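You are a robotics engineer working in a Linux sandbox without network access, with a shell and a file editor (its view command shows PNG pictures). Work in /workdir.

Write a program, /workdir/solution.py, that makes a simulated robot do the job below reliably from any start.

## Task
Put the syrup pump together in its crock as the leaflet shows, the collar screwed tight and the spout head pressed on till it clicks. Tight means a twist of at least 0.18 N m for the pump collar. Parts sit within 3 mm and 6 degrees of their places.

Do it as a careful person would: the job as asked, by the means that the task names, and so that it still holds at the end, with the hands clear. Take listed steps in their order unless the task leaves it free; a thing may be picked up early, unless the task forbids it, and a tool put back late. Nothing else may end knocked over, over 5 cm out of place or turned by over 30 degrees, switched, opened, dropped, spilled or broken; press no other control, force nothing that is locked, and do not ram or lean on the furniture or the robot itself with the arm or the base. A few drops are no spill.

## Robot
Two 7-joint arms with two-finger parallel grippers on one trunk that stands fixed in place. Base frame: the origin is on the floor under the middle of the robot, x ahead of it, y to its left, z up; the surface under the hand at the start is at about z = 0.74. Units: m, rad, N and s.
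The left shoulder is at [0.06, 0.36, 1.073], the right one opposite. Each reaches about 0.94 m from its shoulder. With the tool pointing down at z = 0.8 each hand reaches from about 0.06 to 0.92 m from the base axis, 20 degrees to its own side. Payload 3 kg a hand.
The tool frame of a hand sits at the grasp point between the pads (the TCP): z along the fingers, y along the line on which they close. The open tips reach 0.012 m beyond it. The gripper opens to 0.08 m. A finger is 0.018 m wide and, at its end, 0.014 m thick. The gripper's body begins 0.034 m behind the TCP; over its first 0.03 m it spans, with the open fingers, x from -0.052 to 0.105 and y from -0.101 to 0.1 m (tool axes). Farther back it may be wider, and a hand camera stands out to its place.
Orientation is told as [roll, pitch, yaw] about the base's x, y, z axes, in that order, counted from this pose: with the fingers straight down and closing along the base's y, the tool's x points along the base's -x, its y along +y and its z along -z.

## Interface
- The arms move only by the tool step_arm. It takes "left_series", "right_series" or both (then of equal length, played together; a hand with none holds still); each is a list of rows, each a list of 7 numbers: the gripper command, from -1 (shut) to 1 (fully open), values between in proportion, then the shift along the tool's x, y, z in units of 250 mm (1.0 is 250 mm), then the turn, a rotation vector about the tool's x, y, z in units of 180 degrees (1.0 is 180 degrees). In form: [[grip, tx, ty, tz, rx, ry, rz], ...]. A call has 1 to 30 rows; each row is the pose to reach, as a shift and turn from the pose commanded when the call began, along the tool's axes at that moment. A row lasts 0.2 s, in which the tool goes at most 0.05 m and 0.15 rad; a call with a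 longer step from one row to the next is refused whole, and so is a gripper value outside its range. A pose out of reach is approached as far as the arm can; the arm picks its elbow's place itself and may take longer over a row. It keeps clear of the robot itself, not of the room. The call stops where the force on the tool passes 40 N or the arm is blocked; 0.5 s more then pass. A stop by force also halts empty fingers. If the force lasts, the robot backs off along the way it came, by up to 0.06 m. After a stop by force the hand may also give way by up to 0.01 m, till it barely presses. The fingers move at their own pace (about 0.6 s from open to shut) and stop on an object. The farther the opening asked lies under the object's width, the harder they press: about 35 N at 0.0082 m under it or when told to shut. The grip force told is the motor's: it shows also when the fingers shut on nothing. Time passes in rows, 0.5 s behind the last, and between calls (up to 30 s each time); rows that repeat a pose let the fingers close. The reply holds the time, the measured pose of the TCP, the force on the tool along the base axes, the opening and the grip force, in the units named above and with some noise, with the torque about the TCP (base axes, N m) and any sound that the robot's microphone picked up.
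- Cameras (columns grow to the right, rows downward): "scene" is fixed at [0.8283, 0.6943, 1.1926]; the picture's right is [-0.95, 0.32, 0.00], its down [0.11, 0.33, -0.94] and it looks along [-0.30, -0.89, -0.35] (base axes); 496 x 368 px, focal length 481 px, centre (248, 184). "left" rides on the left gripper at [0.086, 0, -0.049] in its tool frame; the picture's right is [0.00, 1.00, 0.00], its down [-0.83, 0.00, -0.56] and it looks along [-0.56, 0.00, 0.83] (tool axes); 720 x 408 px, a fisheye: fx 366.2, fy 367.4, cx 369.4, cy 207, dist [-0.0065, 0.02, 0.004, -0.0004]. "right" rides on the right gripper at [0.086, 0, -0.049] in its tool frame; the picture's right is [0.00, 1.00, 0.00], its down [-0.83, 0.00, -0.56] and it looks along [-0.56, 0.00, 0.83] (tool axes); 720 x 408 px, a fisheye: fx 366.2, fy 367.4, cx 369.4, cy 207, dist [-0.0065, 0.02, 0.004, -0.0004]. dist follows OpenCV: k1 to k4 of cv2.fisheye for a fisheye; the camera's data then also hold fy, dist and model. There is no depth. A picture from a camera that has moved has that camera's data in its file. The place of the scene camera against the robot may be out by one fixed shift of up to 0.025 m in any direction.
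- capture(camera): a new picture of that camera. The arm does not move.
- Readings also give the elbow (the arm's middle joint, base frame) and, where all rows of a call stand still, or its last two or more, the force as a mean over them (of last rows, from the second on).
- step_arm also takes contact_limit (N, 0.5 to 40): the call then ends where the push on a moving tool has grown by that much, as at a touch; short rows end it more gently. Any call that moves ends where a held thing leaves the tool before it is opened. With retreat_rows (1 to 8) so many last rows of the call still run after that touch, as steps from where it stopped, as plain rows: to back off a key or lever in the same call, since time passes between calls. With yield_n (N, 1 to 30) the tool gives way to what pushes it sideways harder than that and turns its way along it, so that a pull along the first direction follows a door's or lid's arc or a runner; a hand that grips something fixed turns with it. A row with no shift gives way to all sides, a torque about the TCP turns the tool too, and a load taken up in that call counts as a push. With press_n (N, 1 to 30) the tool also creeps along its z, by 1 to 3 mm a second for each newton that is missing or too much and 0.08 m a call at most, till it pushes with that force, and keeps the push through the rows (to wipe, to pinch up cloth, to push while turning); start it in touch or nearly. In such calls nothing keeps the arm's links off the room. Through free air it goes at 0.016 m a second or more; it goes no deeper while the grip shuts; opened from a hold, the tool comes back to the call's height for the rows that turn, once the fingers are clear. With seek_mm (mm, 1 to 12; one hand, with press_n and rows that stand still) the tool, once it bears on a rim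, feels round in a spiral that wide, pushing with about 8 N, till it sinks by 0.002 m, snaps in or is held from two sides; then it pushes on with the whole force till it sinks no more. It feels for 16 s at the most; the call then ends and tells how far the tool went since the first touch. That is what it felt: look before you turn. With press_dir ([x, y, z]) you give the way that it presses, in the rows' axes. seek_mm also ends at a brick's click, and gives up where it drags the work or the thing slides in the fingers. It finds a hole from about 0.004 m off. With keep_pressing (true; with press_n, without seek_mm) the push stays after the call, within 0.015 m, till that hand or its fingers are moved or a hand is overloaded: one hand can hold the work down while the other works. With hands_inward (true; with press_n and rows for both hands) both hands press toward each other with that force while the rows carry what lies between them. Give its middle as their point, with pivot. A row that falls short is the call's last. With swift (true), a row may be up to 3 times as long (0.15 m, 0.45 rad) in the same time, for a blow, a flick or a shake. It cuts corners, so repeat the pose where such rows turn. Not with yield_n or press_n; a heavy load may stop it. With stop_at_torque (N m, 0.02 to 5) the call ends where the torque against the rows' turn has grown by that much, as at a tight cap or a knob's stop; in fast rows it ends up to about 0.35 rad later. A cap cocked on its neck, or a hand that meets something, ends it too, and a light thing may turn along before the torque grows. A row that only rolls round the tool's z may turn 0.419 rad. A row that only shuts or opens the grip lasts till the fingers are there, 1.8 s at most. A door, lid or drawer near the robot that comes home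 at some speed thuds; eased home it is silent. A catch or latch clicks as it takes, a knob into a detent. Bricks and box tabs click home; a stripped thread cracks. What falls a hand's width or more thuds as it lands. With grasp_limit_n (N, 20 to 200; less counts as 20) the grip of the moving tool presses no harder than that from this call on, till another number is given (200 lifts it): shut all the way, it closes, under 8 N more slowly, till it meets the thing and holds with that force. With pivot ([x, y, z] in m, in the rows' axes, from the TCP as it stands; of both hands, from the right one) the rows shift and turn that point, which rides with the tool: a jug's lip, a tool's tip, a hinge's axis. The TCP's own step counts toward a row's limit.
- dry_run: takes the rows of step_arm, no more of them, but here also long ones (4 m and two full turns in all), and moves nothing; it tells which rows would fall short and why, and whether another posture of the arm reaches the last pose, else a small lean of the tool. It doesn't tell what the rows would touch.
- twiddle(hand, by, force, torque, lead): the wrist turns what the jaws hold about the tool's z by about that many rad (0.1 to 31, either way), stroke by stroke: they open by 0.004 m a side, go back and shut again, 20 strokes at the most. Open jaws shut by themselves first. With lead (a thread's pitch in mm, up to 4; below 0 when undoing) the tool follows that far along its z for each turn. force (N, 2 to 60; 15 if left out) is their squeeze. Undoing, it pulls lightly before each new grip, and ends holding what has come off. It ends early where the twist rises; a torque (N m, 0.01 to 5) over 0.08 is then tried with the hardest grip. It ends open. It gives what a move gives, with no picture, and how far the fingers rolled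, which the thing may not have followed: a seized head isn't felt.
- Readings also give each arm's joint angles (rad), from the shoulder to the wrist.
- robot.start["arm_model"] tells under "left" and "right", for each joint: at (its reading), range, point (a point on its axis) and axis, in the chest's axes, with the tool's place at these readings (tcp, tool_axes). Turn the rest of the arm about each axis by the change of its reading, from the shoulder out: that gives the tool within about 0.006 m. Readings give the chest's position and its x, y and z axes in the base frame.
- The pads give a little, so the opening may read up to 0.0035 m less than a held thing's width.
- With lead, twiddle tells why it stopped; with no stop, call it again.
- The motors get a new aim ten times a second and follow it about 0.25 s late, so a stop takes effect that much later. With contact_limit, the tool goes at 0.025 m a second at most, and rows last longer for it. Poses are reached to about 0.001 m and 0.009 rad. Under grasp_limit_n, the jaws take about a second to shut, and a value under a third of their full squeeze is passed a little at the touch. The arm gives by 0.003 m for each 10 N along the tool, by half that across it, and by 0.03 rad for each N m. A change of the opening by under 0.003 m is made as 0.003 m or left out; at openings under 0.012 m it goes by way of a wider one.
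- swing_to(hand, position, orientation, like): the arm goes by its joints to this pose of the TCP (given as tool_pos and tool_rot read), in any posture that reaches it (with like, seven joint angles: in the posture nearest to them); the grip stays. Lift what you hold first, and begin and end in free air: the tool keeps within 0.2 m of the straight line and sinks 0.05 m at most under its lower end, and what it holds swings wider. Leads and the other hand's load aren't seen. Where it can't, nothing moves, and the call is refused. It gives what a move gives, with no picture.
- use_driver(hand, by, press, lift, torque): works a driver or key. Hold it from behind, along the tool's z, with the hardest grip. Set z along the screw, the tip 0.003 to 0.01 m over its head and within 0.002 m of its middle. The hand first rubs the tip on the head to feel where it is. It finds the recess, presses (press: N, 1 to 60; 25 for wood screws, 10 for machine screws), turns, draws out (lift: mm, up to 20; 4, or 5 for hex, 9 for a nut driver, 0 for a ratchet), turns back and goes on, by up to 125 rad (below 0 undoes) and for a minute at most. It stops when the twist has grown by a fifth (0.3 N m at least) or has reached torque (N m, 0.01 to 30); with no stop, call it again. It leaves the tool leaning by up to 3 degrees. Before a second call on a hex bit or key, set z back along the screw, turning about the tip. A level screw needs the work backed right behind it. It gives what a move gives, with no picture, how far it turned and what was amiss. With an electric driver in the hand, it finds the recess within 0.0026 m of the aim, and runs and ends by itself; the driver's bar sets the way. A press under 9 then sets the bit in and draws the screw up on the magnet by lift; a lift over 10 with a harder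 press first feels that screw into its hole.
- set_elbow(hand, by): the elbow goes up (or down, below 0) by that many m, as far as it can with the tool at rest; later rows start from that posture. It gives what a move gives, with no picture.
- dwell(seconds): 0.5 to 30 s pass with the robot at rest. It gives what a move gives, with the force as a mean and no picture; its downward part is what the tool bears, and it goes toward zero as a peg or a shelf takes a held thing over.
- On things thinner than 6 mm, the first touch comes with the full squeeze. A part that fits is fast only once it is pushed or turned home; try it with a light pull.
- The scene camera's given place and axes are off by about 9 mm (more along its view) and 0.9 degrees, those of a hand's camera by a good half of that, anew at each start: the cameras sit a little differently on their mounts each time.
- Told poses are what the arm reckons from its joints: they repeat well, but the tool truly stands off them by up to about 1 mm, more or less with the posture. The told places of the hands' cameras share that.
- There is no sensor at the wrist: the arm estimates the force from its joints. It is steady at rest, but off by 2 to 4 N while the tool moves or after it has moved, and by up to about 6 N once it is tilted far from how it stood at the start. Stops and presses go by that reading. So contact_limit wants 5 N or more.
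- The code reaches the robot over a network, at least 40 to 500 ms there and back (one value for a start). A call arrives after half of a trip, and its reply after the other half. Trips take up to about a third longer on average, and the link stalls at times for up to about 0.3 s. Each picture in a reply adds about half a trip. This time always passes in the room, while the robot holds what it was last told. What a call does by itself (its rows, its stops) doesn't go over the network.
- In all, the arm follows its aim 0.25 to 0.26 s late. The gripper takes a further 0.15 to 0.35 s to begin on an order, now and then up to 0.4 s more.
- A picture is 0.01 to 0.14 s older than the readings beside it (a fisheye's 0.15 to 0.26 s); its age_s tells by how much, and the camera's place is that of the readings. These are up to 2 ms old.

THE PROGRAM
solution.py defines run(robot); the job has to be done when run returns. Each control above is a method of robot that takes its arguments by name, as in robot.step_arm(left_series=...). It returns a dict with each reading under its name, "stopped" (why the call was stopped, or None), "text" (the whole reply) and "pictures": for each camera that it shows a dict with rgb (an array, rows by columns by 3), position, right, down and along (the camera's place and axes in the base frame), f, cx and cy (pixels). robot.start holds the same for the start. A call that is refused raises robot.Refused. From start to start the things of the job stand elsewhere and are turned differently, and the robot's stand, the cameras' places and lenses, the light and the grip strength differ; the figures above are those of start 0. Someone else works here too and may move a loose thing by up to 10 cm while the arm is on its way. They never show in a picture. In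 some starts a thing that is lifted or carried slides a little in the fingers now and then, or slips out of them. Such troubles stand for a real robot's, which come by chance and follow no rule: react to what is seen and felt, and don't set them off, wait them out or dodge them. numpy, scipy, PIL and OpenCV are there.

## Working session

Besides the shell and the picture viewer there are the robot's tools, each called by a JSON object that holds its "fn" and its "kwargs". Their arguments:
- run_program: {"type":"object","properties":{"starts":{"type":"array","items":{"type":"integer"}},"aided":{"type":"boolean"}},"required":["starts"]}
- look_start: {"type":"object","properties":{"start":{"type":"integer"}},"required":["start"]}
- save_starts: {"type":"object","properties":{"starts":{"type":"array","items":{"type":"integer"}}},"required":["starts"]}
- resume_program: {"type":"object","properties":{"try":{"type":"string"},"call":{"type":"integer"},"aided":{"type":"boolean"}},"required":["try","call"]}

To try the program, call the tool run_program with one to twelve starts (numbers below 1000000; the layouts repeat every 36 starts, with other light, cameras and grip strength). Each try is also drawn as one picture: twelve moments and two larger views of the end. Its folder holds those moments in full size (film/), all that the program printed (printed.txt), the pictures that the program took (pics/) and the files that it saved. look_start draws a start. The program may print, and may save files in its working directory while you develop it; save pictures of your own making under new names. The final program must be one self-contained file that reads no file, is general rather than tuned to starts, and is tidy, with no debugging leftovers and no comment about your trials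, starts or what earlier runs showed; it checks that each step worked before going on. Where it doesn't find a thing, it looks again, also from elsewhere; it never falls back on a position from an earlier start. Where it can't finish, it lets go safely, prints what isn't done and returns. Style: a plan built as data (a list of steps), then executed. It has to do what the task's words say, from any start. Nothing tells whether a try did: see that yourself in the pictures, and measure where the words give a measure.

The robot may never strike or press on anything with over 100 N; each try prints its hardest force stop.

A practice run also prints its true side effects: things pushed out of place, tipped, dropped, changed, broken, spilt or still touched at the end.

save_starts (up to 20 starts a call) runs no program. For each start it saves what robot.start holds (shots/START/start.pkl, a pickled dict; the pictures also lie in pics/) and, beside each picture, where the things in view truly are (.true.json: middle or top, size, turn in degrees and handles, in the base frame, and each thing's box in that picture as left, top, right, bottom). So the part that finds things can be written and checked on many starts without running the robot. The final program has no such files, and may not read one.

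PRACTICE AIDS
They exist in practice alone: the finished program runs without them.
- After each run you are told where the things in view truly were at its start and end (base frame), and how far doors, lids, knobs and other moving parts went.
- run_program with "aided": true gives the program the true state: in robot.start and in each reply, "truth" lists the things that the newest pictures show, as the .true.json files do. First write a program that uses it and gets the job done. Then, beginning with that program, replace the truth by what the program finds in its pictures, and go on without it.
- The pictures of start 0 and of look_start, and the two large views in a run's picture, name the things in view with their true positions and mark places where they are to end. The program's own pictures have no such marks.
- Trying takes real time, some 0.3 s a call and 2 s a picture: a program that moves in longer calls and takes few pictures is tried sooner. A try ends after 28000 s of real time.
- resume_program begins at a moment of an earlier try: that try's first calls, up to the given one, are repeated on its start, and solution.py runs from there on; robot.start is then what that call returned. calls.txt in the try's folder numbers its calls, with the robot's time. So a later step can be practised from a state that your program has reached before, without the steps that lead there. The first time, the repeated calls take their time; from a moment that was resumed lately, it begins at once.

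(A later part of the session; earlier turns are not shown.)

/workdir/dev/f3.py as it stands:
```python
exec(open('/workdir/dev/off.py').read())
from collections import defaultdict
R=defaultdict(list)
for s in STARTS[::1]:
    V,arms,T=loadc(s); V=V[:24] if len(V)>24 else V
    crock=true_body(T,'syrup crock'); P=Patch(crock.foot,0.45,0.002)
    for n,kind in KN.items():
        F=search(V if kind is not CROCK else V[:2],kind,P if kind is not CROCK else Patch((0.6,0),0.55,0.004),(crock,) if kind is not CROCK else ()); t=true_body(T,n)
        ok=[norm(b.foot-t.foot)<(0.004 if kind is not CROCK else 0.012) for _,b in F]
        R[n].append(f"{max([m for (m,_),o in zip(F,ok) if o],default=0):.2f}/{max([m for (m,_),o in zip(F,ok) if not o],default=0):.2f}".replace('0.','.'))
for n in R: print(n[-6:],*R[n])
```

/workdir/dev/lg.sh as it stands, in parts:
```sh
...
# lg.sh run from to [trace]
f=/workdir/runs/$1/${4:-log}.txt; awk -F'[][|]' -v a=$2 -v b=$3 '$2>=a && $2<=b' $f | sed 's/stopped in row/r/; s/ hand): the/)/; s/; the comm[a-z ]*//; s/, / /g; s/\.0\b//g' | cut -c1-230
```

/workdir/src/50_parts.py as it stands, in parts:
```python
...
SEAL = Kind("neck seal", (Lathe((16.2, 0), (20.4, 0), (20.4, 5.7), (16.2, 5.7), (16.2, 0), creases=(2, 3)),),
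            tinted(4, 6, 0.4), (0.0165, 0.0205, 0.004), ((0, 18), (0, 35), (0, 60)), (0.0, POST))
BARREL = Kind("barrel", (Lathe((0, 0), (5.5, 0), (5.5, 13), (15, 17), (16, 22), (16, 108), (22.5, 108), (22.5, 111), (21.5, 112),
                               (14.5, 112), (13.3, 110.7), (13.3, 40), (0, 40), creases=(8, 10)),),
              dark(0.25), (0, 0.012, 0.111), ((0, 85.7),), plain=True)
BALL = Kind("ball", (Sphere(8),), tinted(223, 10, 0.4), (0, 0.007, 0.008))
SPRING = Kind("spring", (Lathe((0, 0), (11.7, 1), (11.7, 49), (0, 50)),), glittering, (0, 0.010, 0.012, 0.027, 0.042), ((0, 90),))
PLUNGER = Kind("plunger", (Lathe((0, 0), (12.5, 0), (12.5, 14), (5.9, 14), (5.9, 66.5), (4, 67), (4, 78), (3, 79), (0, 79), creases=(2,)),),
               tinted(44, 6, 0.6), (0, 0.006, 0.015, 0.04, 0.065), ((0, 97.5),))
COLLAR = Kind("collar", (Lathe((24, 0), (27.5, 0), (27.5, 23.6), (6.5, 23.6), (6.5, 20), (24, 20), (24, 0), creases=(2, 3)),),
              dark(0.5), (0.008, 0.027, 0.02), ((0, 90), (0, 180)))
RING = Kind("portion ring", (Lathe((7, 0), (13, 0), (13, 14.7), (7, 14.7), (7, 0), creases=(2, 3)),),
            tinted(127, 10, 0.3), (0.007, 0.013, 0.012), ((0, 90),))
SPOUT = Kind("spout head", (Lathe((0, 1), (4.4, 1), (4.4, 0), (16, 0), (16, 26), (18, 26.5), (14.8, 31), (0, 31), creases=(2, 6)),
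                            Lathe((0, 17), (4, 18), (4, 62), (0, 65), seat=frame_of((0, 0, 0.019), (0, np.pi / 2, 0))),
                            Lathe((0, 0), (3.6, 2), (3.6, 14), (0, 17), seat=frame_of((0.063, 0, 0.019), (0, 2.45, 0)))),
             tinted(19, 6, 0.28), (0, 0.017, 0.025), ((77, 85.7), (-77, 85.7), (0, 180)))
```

```bash
cd /workdir && cat > src/60_plan.py <<'E'
# ---------------------------------------------------------------- the plan


@dataclass(frozen=True)
class Step:
    """How one part is fitted. Heights and widths are in m."""
    kind: Kind
    tips: float  # the fingertips' height over the part's foot
    gape: float  # the jaws' opening around the part
    width: float  # their opening when they hold it
    seat: float  # the part's foot over the crock's, when it is home
    short: float  # how far over its seat the part is when the hand has lowered it
    finish: str  # "drop", "set down", "push home", "screw tight" or "click on"
    aside: float = 0.0  # how far from the part's axis the jaws close


PLAN = [
    Step(SEAL, tips=0.002, gape=0.016, width=0.0046, seat=0.135, short=0.001, finish="set down", aside=0.0175),
    Step(BARREL, tips=0.1035, gape=0.066, width=0.0445, seat=0.0335, short=0.0015, finish="push home"),
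    Step(BALL, tips=0.0025, gape=0.032, width=0.0146, seat=0.055, short=0.091, finish="drop"),
    Step(SPRING, tips=0.038, gape=0.042, width=0.0232, seat=0.060, short=0.050, finish="drop"),
    Step(PLUNGER, tips=0.054, gape=0.036, width=0.011, seat=0.110, short=0.0007, finish="set down"),
    Step(COLLAR, tips=0.0175, gape=0.076, width=0.054, seat=0.1274, short=0.009, finish="screw tight"),
    Step(RING, tips=0.003, gape=0.044, width=0.0254, seat=0.151, short=0.0, finish="set down"),
    Step(SPOUT, tips=0.0105, gape=0.056, width=0.0342, seat=0.177, short=0.0087, finish="click on"),
]
E
time python3 dev/f3.py
```

```text
 crock .82/.01 .79/.02 .77/.00 .82/.00 .00/.05 .77/.00 .73/.03 .36/.00 .76/.02 .75/.02 .85/.04 .78/.00
k seal .90/.61 .86/.45 .88/.50 .88/.58 .87/.42 .83/.34 .89/.56 .83/.40 .89/.53 .89/.44 .87/.28 .88/.60
barrel .71/.08 .77/.16 .71/.13 .68/.10 .74/.16 .77/.14 .72/.16 .68/.10 .75/.14 .73/.14 .75/.12 .77/.13
e ball .51/.00 .95/.00 .74/.00 .96/.00 .89/.00 .91/.00 .88/.00 .84/.00 .81/.00 .67/.00 .90/.00 .93/.00
spring .63/.18 .55/.20 .72/.25 .75/.18 .72/.22 .58/.22 .62/.20 .43/.12 .67/.13 .61/.29 .57/.20 .63/.12
lunger .81/.00 .82/.00 .74/.00 .87/.00 .85/.00 .79/.00 .67/.00 .77/.00 .77/.00 .87/.00 .78/.00 .33/.00
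n ring .87/.17 .81/.00 .85/.19 .87/.05 .83/.30 .84/.17 .82/.13 .84/.20 .86/.24 .86/.22 .86/.00 .86/.00
collar .90/.38 .84/.36 .82/.28 .86/.13 .89/.33 .88/.32 .81/.35 .84/.27 .90/.35 .91/.33 .87/.06 .87/.30
t head .78/.08 .72/.06 .76/.06 .76/.14 .73/.07 .70/.07 .73/.06 .77/.06 .74/.07 .76/.06 .73/.09 .75/.08
real	0m53.830s
user	0m52.821s
sys	0m0.627s
```

View /workdir/start0/pics/000_scene.png

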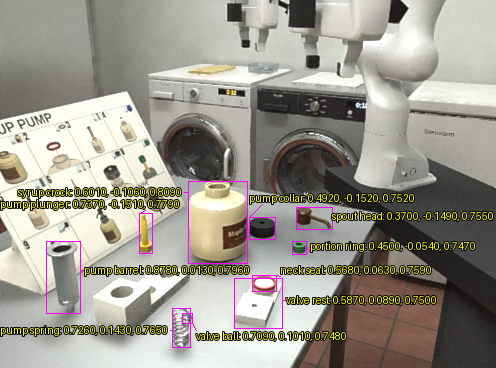

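```bash
cd /workdir && cat runs/033_start0/log.txt | sed 's/stopped in row/r/; s/, / /g; s/\.0\b//g' | cut -c1-200 | head -120
```

```text
[60|72|v13] calibrated right 0.7466 [0.601 -0.1057 0.74]
[113|138|v25] calibrated left 0.7897 [0.6025 -0.1063 0.74]
[113|138|v25] found neck seal 0.9252 0.856 [0.5695 0.0631 0.756]
[113|138|v25] found neck seal 0.3145 0.4615 [0.5648 0.0752 0.74]
[113|138|v25] found barrel 0.8558 0.7062 [0.8796 0.0137 0.74]
[113|138|v25] found ball 0.933 0.9142 [0.7096 0.101 0.74]
[113|138|v25] found spring 0.5909 0.713 [0.726 0.142 0.74]
[113|138|v25] found plunger 0.6892 0.7909 [0.7387 -0.1506 0.74]
[113|138|v25] found collar 0.7843 0.8541 [0.4927 -0.1519 0.74]
[113|138|v25] found portion ring 0.8832 0.7888 [0.4509 -0.0546 0.74]
[113|138|v25] found spout head 0.8079 0.6973 [0.3849 -0.1736 0.74]
[113|138|v25] stand 32 0.2979
[113|138|v25] stand 28 0.3377
[113|138|v25] grasp neck seal right 0.5918 0
[120|162|v26] confirm neck seal 0.9067 [0.5685 0.0639 0.756] || T [0.568 0.063 0.759] tilt 0 yaw -125 z [0.756 0.762] err [0.5 0.9 0]
[123|169|v27] confirm neck seal 0.7925 [0.5684 0.0635 0.756] || T [0.568 0.063 0.759] tilt 0 yaw -125 z [0.756 0.762] err [0.4 0.5 0]
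[129|180|v27] shut neck seal 0.0396 20.3
[130|181|v27]   stop step_arm r 5 (right hand): the held thing left the tool; the commanded pose is now the measured one None [0.5686 0.0634 0.7754] [0.6 -1.3 -0.5] 0.0243
[132|183|v27] lifted neck seal 0.0175
[139|197|v27] MOVED neck seal [0.427 -0.111 0.75] [0.428 -0.113 0.743] 180
[143|201|v28] confirm neck seal 0.9264 [0.4288 -0.1128 0.74] || T [0.428 -0.113 0.743] tilt 180 yaw -157 z [0.74 0.746] err [0.8 0.2 0]
[143|201|v28] grasp neck seal right 0.5131 0
[149|211|v29] confirm neck seal 0.9398 [0.4287 -0.1127 0.74] || T [0.428 -0.113 0.743] tilt 180 yaw -157 z [0.74 0.746] err [0.7 0.3 0]
[152|219|v30] confirm neck seal 0.9035 [0.4288 -0.1123 0.74] || T [0.428 -0.113 0.743] tilt 180 yaw -157 z [0.74 0.746] err [0.8 0.7 0]
[159|229|v30] shut neck seal 0.0046 35
[161|230|v31] gripped neck seal 0.8063 [-0.5 0.1 0] || T [0.428 -0.112 0.743] tilt 180 yaw -157 z [0.74 0.746] err [1.1 0.1 0]
[162|232|v31] lifted neck seal 0.0046
[167|238|v32] in hand neck seal 0.3907 [-0.1 0.1 0] [0 0 0] || T [0.601 -0.107 1.089] tilt 180 yaw -150 z [1.086 1.092] err [1.4 1.1 -0.3]
[167|238|v32] crock 0.6988 [-1.2 0.5 0] || T [0.601 -0.106 0.809] tilt 0 yaw -135 z [0.74 0.878] err [-0 0.3 -0] dyaw -0.5
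[170|241|v33] in hand neck seal 0.4694 [0 0.1 0] [0.1 0 0] || T [0.599 -0.107 0.901] tilt 180 yaw -150 z [0.898 0.905] err [1.3 0.9 0]
[170|241|v33] crock 0.7666 [0.4 0 0] || T [0.601 -0.106 0.809] tilt 0 yaw -135 z [0.74 0.878] err [0.4 0.3 -0] dyaw -0.5
[174|245|v33]   stop step_arm r 6 (right hand): the force on the tool changed by as much as was asked; the commanded pose now l None [0.5883 -0.0936 0.8902] [0.2 -1.7 2.4] 0.0044
[174|245|v33] lowered neck seal -0.09261 [0 0.4]
[185|257|v35] inspect neck seal 0.5669 [-0.5 -0.2 1.6] [0.9 1 -0] || T [0.601 -0.106 0.88] tilt 179 yaw -150 z [0.876 0.883] err [-0.3 0.2 -0.4]
[185|257|v35] grasp barrel left 1.625 40.11
[192|271|v36] confirm barrel 0.7333 [0.8789 0.0138 0.74] || T [0.878 0.013 0.796] tilt 0 yaw -125 z [0.74 0.852] err [0.9 0.8 0]
[195|279|v37] confirm barrel 0.6986 [0.8786 0.014 0.74] || T [0.878 0.013 0.796] tilt 0 yaw -125 z [0.74 0.852] err [0.6 1 0]
[203|290|v37] shut barrel 0.0432 35
[205|291|v38] gripped barrel 0.711 [0 0.2 0] || T [0.878 0.013 0.796] tilt 0 yaw -125 z [0.74 0.852] err [0.6 0.8 0]
[206|293|v38] lifted barrel 0.0432
[209|295|v38] TROUBLE swing_to was refused: it found no way there; nothing moved || T [0.879 0.013 1.037] tilt 0 yaw -125 z [0.981 1.093]
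```

```bash
cd /workdir && for r in 033_start1 033_start3 033_start4 033_start27; do echo == $r; grep -h -E "twiddle|tight|press|inspect collar|inspect spout|lowered (collar|spout)|MOVED" runs/$r/log.txt | sed 's/stopped in row/r/; s/, / /g; s/\.0\b//g' | cut -c1-210 | head -24; done; grep -h twiddle -A3 runs/033_start4/trace.txt | cut -c1-200 | tail -14
```

```text
== 033_start1
[132|208|v27] MOVED neck seal [0.604 0.117 0.759] [0.597 0.123 0.758] 32
[133|209|v27] MOVED neck seal [0.597 0.123 0.758] [0.593 0.126 0.757] 36
[134|211|v27] MOVED neck seal [0.593 0.126 0.757] [0.593 0.126 0.77] 36
== 033_start3
[468|701|v85] lowered collar -0.1225 [-0.3 -0.4]
[479|742|v85] twiddle 3.002 None [0.6715 0.0352 0.9037] || T [0.672 0.035 0.887] tilt 0 yaw 35 z [0.875 0.899]
[480|761|v85] twiddle 3.002 None [0.672 0.0348 0.9024] || T [0.672 0.035 0.886] tilt 0 yaw -137 z [0.874 0.898]
[481|786|v85] twiddle 3.002 None [0.672 0.0348 0.9012] || T [0.672 0.035 0.884] tilt 0 yaw 50 z [0.872 0.896]
[482|811|v85] twiddle 3.002 None [0.6717 0.0352 0.9002] || T [0.672 0.035 0.883] tilt 0 yaw -122 z [0.871 0.895]
[483|836|v85] twiddle 3.002 None [0.6711 0.0352 0.8991] || T [0.672 0.035 0.881] tilt 0 yaw 66 z [0.869 0.893]
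[484|855|v85] twiddle 3.002 None [0.673 0.0353 0.8976] || T [0.673 0.034 0.88] tilt 0 yaw -106 z [0.868 0.892]
[485|878|v85]   stop twiddle the twist at the wrist rose to the torque asked for None [0.6721 0.0343 0.8975] [1.3 2.7 1.2] 0.0686
[485|878|v85] twiddle 0.733 the twist at the wrist rose to the torque asked for [0.6721 0.0343 0.8975] || T [0.672 0.036 0.88] tilt 0 yaw -157 z [0.868 0.892]
[488|885|v85] tight r 6 (right hand): the torque grew by the amount asked; the commanded pose is now the measured one [-0 0 0.1] || T [0.672 0.036 0.879] tilt 0 yaw -162 z [0.867 0.891]
[499|898|v87] inspect collar 0.7027 [0.2 0.2 -0.6] [0.6 -0.2 0] || T [0.672 0.036 0.879] tilt 0 yaw -162 z [0.867 0.891] err [0.1 0.7 -0.2]
[567|1006|v98] MOVED spout head [0.424 -0.004 0.756] [0.425 -0.004 0.76] 0
[580|1023|v100] lowered spout head 3.598 [-1.1 0.5]
== 033_start4
[394|611|v68] lowered collar 0.1602 [-0.7 -0.9]
[403|632|v68] twiddle 3.002 None [0.5486 0.0001 0.9042] || T [0.55 0 0.887] tilt 0 yaw 77 z [0.875 0.899]
[404|658|v68] twiddle 3.002 None [0.5494 -0.0001 0.9022] || T [0.55 0 0.886] tilt 0 yaw -95 z [0.874 0.898]
[405|683|v68] twiddle 3.002 None [0.5491 0.0004 0.9007] || T [0.55 0 0.884] tilt 0 yaw 93 z [0.872 0.896]
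[406|707|v68] twiddle 3.002 None [0.5495 -0.0002 0.8995] || T [0.549 0 0.883] tilt 0 yaw -79 z [0.871 0.895]
[407|734|v68] twiddle 3.002 None [0.5487 0 0.8977] || T [0.549 0 0.881] tilt 0 yaw 108 z [0.869 0.893]
[408|756|v68]   stop twiddle the twist at the wrist rose to the torque asked for None [0.5488 -0.0005 0.8971] [-0.7 2 -0.4] 0.0683
[408|756|v68] twiddle 1.065 the twist at the wrist rose to the torque asked for [0.5488 -0.0005 0.8971] || T [0.549 -0.001 0.881] tilt 0 yaw 47 z [0.869 0.893]
[411|768|v68] tight None [0.6 0.2 0.2] || T [0.549 -0.001 0.881] tilt 0 yaw 13 z [0.868 0.893]
[422|784|v70] inspect collar 0.6874 [-0 -0.1 0.8] [-0 0.2 -0] || T [0.549 -0.001 0.881] tilt 0 yaw 13 z [0.869 0.893] err [-0.2 -0.1 -0.8]
[430|804|v71] MOVED portion ring [0.451 -0.214 0.747] [0.547 -0.195 0.747] 0
[574|1008|v99] lowered spout head 0.1759 [0.6 -0.6]
[575|1010|v99] press 10 [0.5493 0.0001 0.9453] None
[576|1013|v99] press 20 [0.5497 0.0004 0.9439] None
[577|1016|v99] press 25 [0.5499 0.0008 0.9394] snap
[588|1030|v101] inspect spout head 0.5859 [0 0.3 0.5] [0 -0.1 0.5] || T [0.521 0 0.932] tilt 0 yaw -90 z [0.917 0.948] err [0.1 0.8 1.1] dyaw 0
== 033_start27
[403|632.3] twiddle 0  l [0.5486, 0.0001, 0.9042] [-0.005, 0.003, 2.154] [-0.5, 0.1, 0.4] 0.0686 0.0 Mz 0.18   T [0.55, 0.0, 0.887] 0 77.0
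[404|658.2] twiddle 0  l [0.5494, -0.0001, 0.9022] [0.01, 0.009, 2.292] [0.0, -1.6, -0.7] 0.0686 0.0 Mz 0.15   T [0.55, 0.0, 0.886] 0 -95.0
[405|682.9] twiddle 0  l [0.5491, 0.0004, 0.9007] [0.021, 0.011, 2.432] [0.5, -0.8, -0.8] 0.0686 0.1 Mz 0.1   T [0.55, 0.0, 0.884] 0 93.0
[406|707.3] twiddle 0  l [0.5495, -0.0002, 0.8995] [0.033, 0.002, 2.571] [0.2, -0.2, -1.3] 0.0686 0.1 Mz 0.13   T [0.549, 0.0, 0.883] 0 -79.0
[407|733.5] twiddle 0  l [0.5487, 0.0, 0.8977] [0.056, -0.01, 2.703] [0.3, 0.3, -0.9] 0.0683 0.0 Mz 0.15   T [0.549, 0.0, 0.881] 0 108.0
[408|756.4] twiddle 0  l [0.5488, -0.0005, 0.8971] [0.023, -0.061, -2.529] [-0.7, 2.0, -0.4] 0.0683 0.0 Mz 0.21 the twist at the wrist rose to the torque asked for  T [0.549, -0.001, 0.881] 0 47.0
[409|758.8] step_arm 4 grasp_limit_n=200 l [0.5488, -0.0005, 0.8971] [0.021, -0.061, -2.529] [-1.0, 2.0, -0.3] 0.0532 32.1 Mz 0.17   T [0.549, -0.001, 0.881] 0 47.0
[410|761.5] step_arm 10 press_n=20 l [0.5488, -0.0005, 0.897] [0.021, -0.06, -2.529] [-6.1, 8.7, 18.5] 0.0532 33.2 Mz 0.19   T [0.549, -0.001, 0.881] 0 47.0
[411|768.2] step_arm 30 press_n=20 stop_at_torque=0.45 l [0.5489, -0.0004, 0.8962] [0.038, -0.037, -3.124] [-4.8, 6.0, 19.1] 0.0532 32.8 Mz 0.24   T [0.549, -0.001, 0.881] 0 13.0
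```

```bash
cd /workdir && cat dev/sub.py dev/x2.py dev/f2.py dev/v.py; sed -n 1,60p runs/039_start5/log.txt | cut -c1-200 | grep -v found
```

```text
def sub(p,*pairs):
    p='/workdir/'+p; s=open(p).read()
    for a,b in zip(pairs[::2],pairs[1::2]):
        assert s.count(a)==1,(p,a,s.count(a)); s=s.replace(a,b)
    open(p,'w').write(s)
def run(robot):
    job = Job(robot); scene = job.scene
    job.prepare(); rng = np.random.default_rng(int(scene.crock.foot[0] * 1e6))
    out = []
    for step in [PLAN[k] for k in (2, 8, 7, 6, 5, 4, 3)]:
        job.to_do = [step]
        try:
            t = _G['T'][_KN[step.kind.name]]
            if step.kind not in scene.loose or norm(np.array(t['centre'][:2]) - scene.loose[step.kind].foot[:2]) > 0.035: continue
            grasp = job.take(step, scene.seat(step), []); arm = grasp.arm
            home = raised(scene.seat(step, grasp.spin) @ inv(grasp.held), 0.178 - step.seat)
            was = arm.follow
            def follow(frames):
                k = int(len(frames) * rng.uniform(0.1, 0.8)) + 1; frames = frames[:k + 2][:30]; start = arm.frame
                rows = [[arm.grip if i < k - 2 else float(step.gape / 0.04 - 1), *map(float, s @ start[:3, :3] / 0.25), *map(float, t / np.pi)] for i, (s, t) in enumerate(difference(start, f) for f in frames)]
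                job.link.call('step_arm', **{arm.side + '_series': rows})
            arm.follow = follow
            scene.carry_over(arm, home, grasp.putting_posture); arm.follow = was
            p = arm.frame[:3, 3]; arm.jaws(0.08); arm.rise(); job.link.call('dwell', seconds=3); scene.look(arm)
            t = _G['T'][_KN[step.kind.name]]; out.append(f"{step.kind.name[:5]} z{p[2] - 0.74:.2f} d{norm(p[:2] - t['centre'][:2]):.2f} t{t['tilt']} z{t['centre'][2]}")
        except Trouble as e:
            note('TROUBLE', e)
            for arm in scene.arms: arm.jaws(0.08); arm.rise()
    print('; '.join(out))
    note('final sweep')
    for arm in scene.arms: scene.sweep(arm)
    _pk.dump(dict(views=_G['views'], mounts={a.side: a.mount for a in scene.arms}, notes=_G['notes']), open('views.pkl', 'wb'))
exec(open('/workdir/dev/off.py').read())
for run,sl in (('033_start9',slice(70,82)),('039_start12',slice(-12,None)),('039_start5',slice(-12,None))):
    V,a,N=loadr(run); V=V[sl]; T=V[-1].d['T']; t=T['pump barrel']
    crock=true_body(T,'syrup crock'); P=Patch(crock.foot,0.55,0.002)
    S=outline_spots(V,BARREL,lying(BARREL,0,85.7),P,12)
    d=[norm(b.middle[:2]-t['centre'][:2])*1e3 for b in S]; print(np.round(d))
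    for b,x in zip(S,d):
        if x<25:
            for yaw in (0,np.pi):
                c=b.at(frame_of(b.middle, yaw * UP) @ frame_of(-b.middle) @ b.frame); near=best_views(V,c,(crock,)); c=settle_fallen(near,c,0.016,(crock,)); print(round(x),len(near),outline_match(near,c),norm(c.middle[:2]-t['centre'][:2]))
    #print([round(float(v.shows(v.project(np.array(t['centre']))))) for v in V], [round(v.grain,2) for v in V])
exec(open('/workdir/dev/off.py').read())
# v.py run zoom idx[:name] ...
ims=[]
for a in sys.argv[1:]:
    if '_start' in a: V,arms,N=loadr(a); continue
    if a.startswith('z'): zoom=float(a[1:]); continue
    i,_,n=a.partition(':'); v=V[int(i)]; P=v.hand[:3,3] if not n else (lambda t:[*t['centre'][:2],t['foot_top_z'][1]])([t for k,t in v.d['T'].items() if n in k][0])
    ims.append(crop(v,P,zoom=zoom)); cv2.putText(ims[-1],a,(4,14),0,0.5,(255,255,0))
show(ims,min(4,len(ims)))
[2|3|v-1] swung right -24.4 0.2858
[3|7|v-1] swung left -20.6 0.2461
[4|10|v-1] swung left 10.6 0.106
[7|15|v0] swung left -19.9 0.2391
[8|18|v0] swung right 6.3 0.063
[11|22|v1] swung right 5.2 0.05351
[15|26|v2] swung right 2.3 0.023
[19|30|v3] swung right 0.7 0.008898
[23|34|v4] swung right 8.4 0.084
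[27|38|v5] swung right 14.3 0.143
[31|43|v6] swung right 20.6 0.2234
[35|48|v7] swung right 17.6 0.176
[39|54|v8] swung right 35.3 0.353
[44|61|v9] swung right 53.8 0.538
[48|64|v10] swung right 53.8 0.538
[53|73|v11] swung right 34.6 0.346
[58|82|v12] swung right 16.8 0.168
[61|84|v13] calibrated right 0.7847 [0.6007, -0.0346, 0.74]
[63|90|v13] swung right -33.5 0.4078
[64|93|v13] swung left 24.1 0.2686
[68|97|v14] swung left 21.3 0.213
[72|101|v15] swung left 17.6 0.176
[76|104|v16] swung left 21.5 0.215
[80|108|v17] swung left 29.7 0.297
[84|112|v18] swung left 36.1 0.3668
[88|120|v19] swung left 49 0.49
[93|128|v20] swung left 25.8 0.258
[97|134|v21] swung left 3.1 0.031
[102|138|v22] swung left 3.5 0.035
[107|146|v23] swung left 26.9 0.269
[112|155|v24] swung left 52.4 0.524
[115|158|v25] calibrated left 0.8186 [0.601, -0.0353, 0.74]
[115|158|v25] stand 32 0.3143
[115|158|v25] stand 28 0.3144
[115|158|v25] grasp barrel left 0.6896 0
[117|171|v25] swung left 36.8 0.368
[121|175|v26] confirm barrel 0.7848 [0.7584, 0.23, 0.74] || T [0.758, 0.23, 0.796] tilt 0 yaw 86.0 z [0.74, 0.852] err [0.4, 0.0, 0.0]
[124|183|v27] confirm barrel 0.79 [0.7579, 0.2299, 0.74] || T [0.758, 0.23, 0.796] tilt 0 yaw 86.0 z [0.74, 0.852] err [-0.1, -0.1, 0.0]
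[132|194|v27] shut barrel 0.0443 43.0
[134|196|v28] gripped barrel 0.7665 [-0.2, 0.2, 0.0] || T [0.758, 0.23, 0.796] tilt 0 yaw 86.0 z [0.74, 0.852] err [-0.2, -0.4, 0.0]
[135|197|v28] lifted barrel 0.0443
[135|197|v28] carry 1.033 1.033 29
[136|201|v28]   stop step_arm None thud [0.7301, 0.1574, 1.0331] [-1.1, 0.3, -0.7] 0.0663
[137|202|v28] MOVED pump barrel [0.704, 0.113, 0.764] [0.682, 0.128, 0.759] 86
[141|208|v29] grasp spout head left 0.5863 0
[142|212|v29] swung left 28.8 0.301
[146|217|v30] confirm spout head 0.8235 [0.4634, 0.0589, 0.74] || T [0.436, 0.063, 0.755] tilt 0 yaw -97.0 z [0.74, 0.771] err [-0.4, -0.7, 0.5] dyaw -0.0
[147|224|v30] MOVED spout head [0.436, 0.063, 0.755] [0.401, -0.015, 0.755] 0
[149|225|v31] confirm spout head 0.03604 [0.469, 0.0627, 0.74] || T [0.401, -0.015, 0.755] tilt 0 yaw -89.0 z [0.74, 0.771] err [40.2, 81.2, 0.5] dyaw -8.2
[149|225|v31] TROUBLE the spout head is not where it was
[152|230|v31] grasp portion ring left 0.6169 0
```

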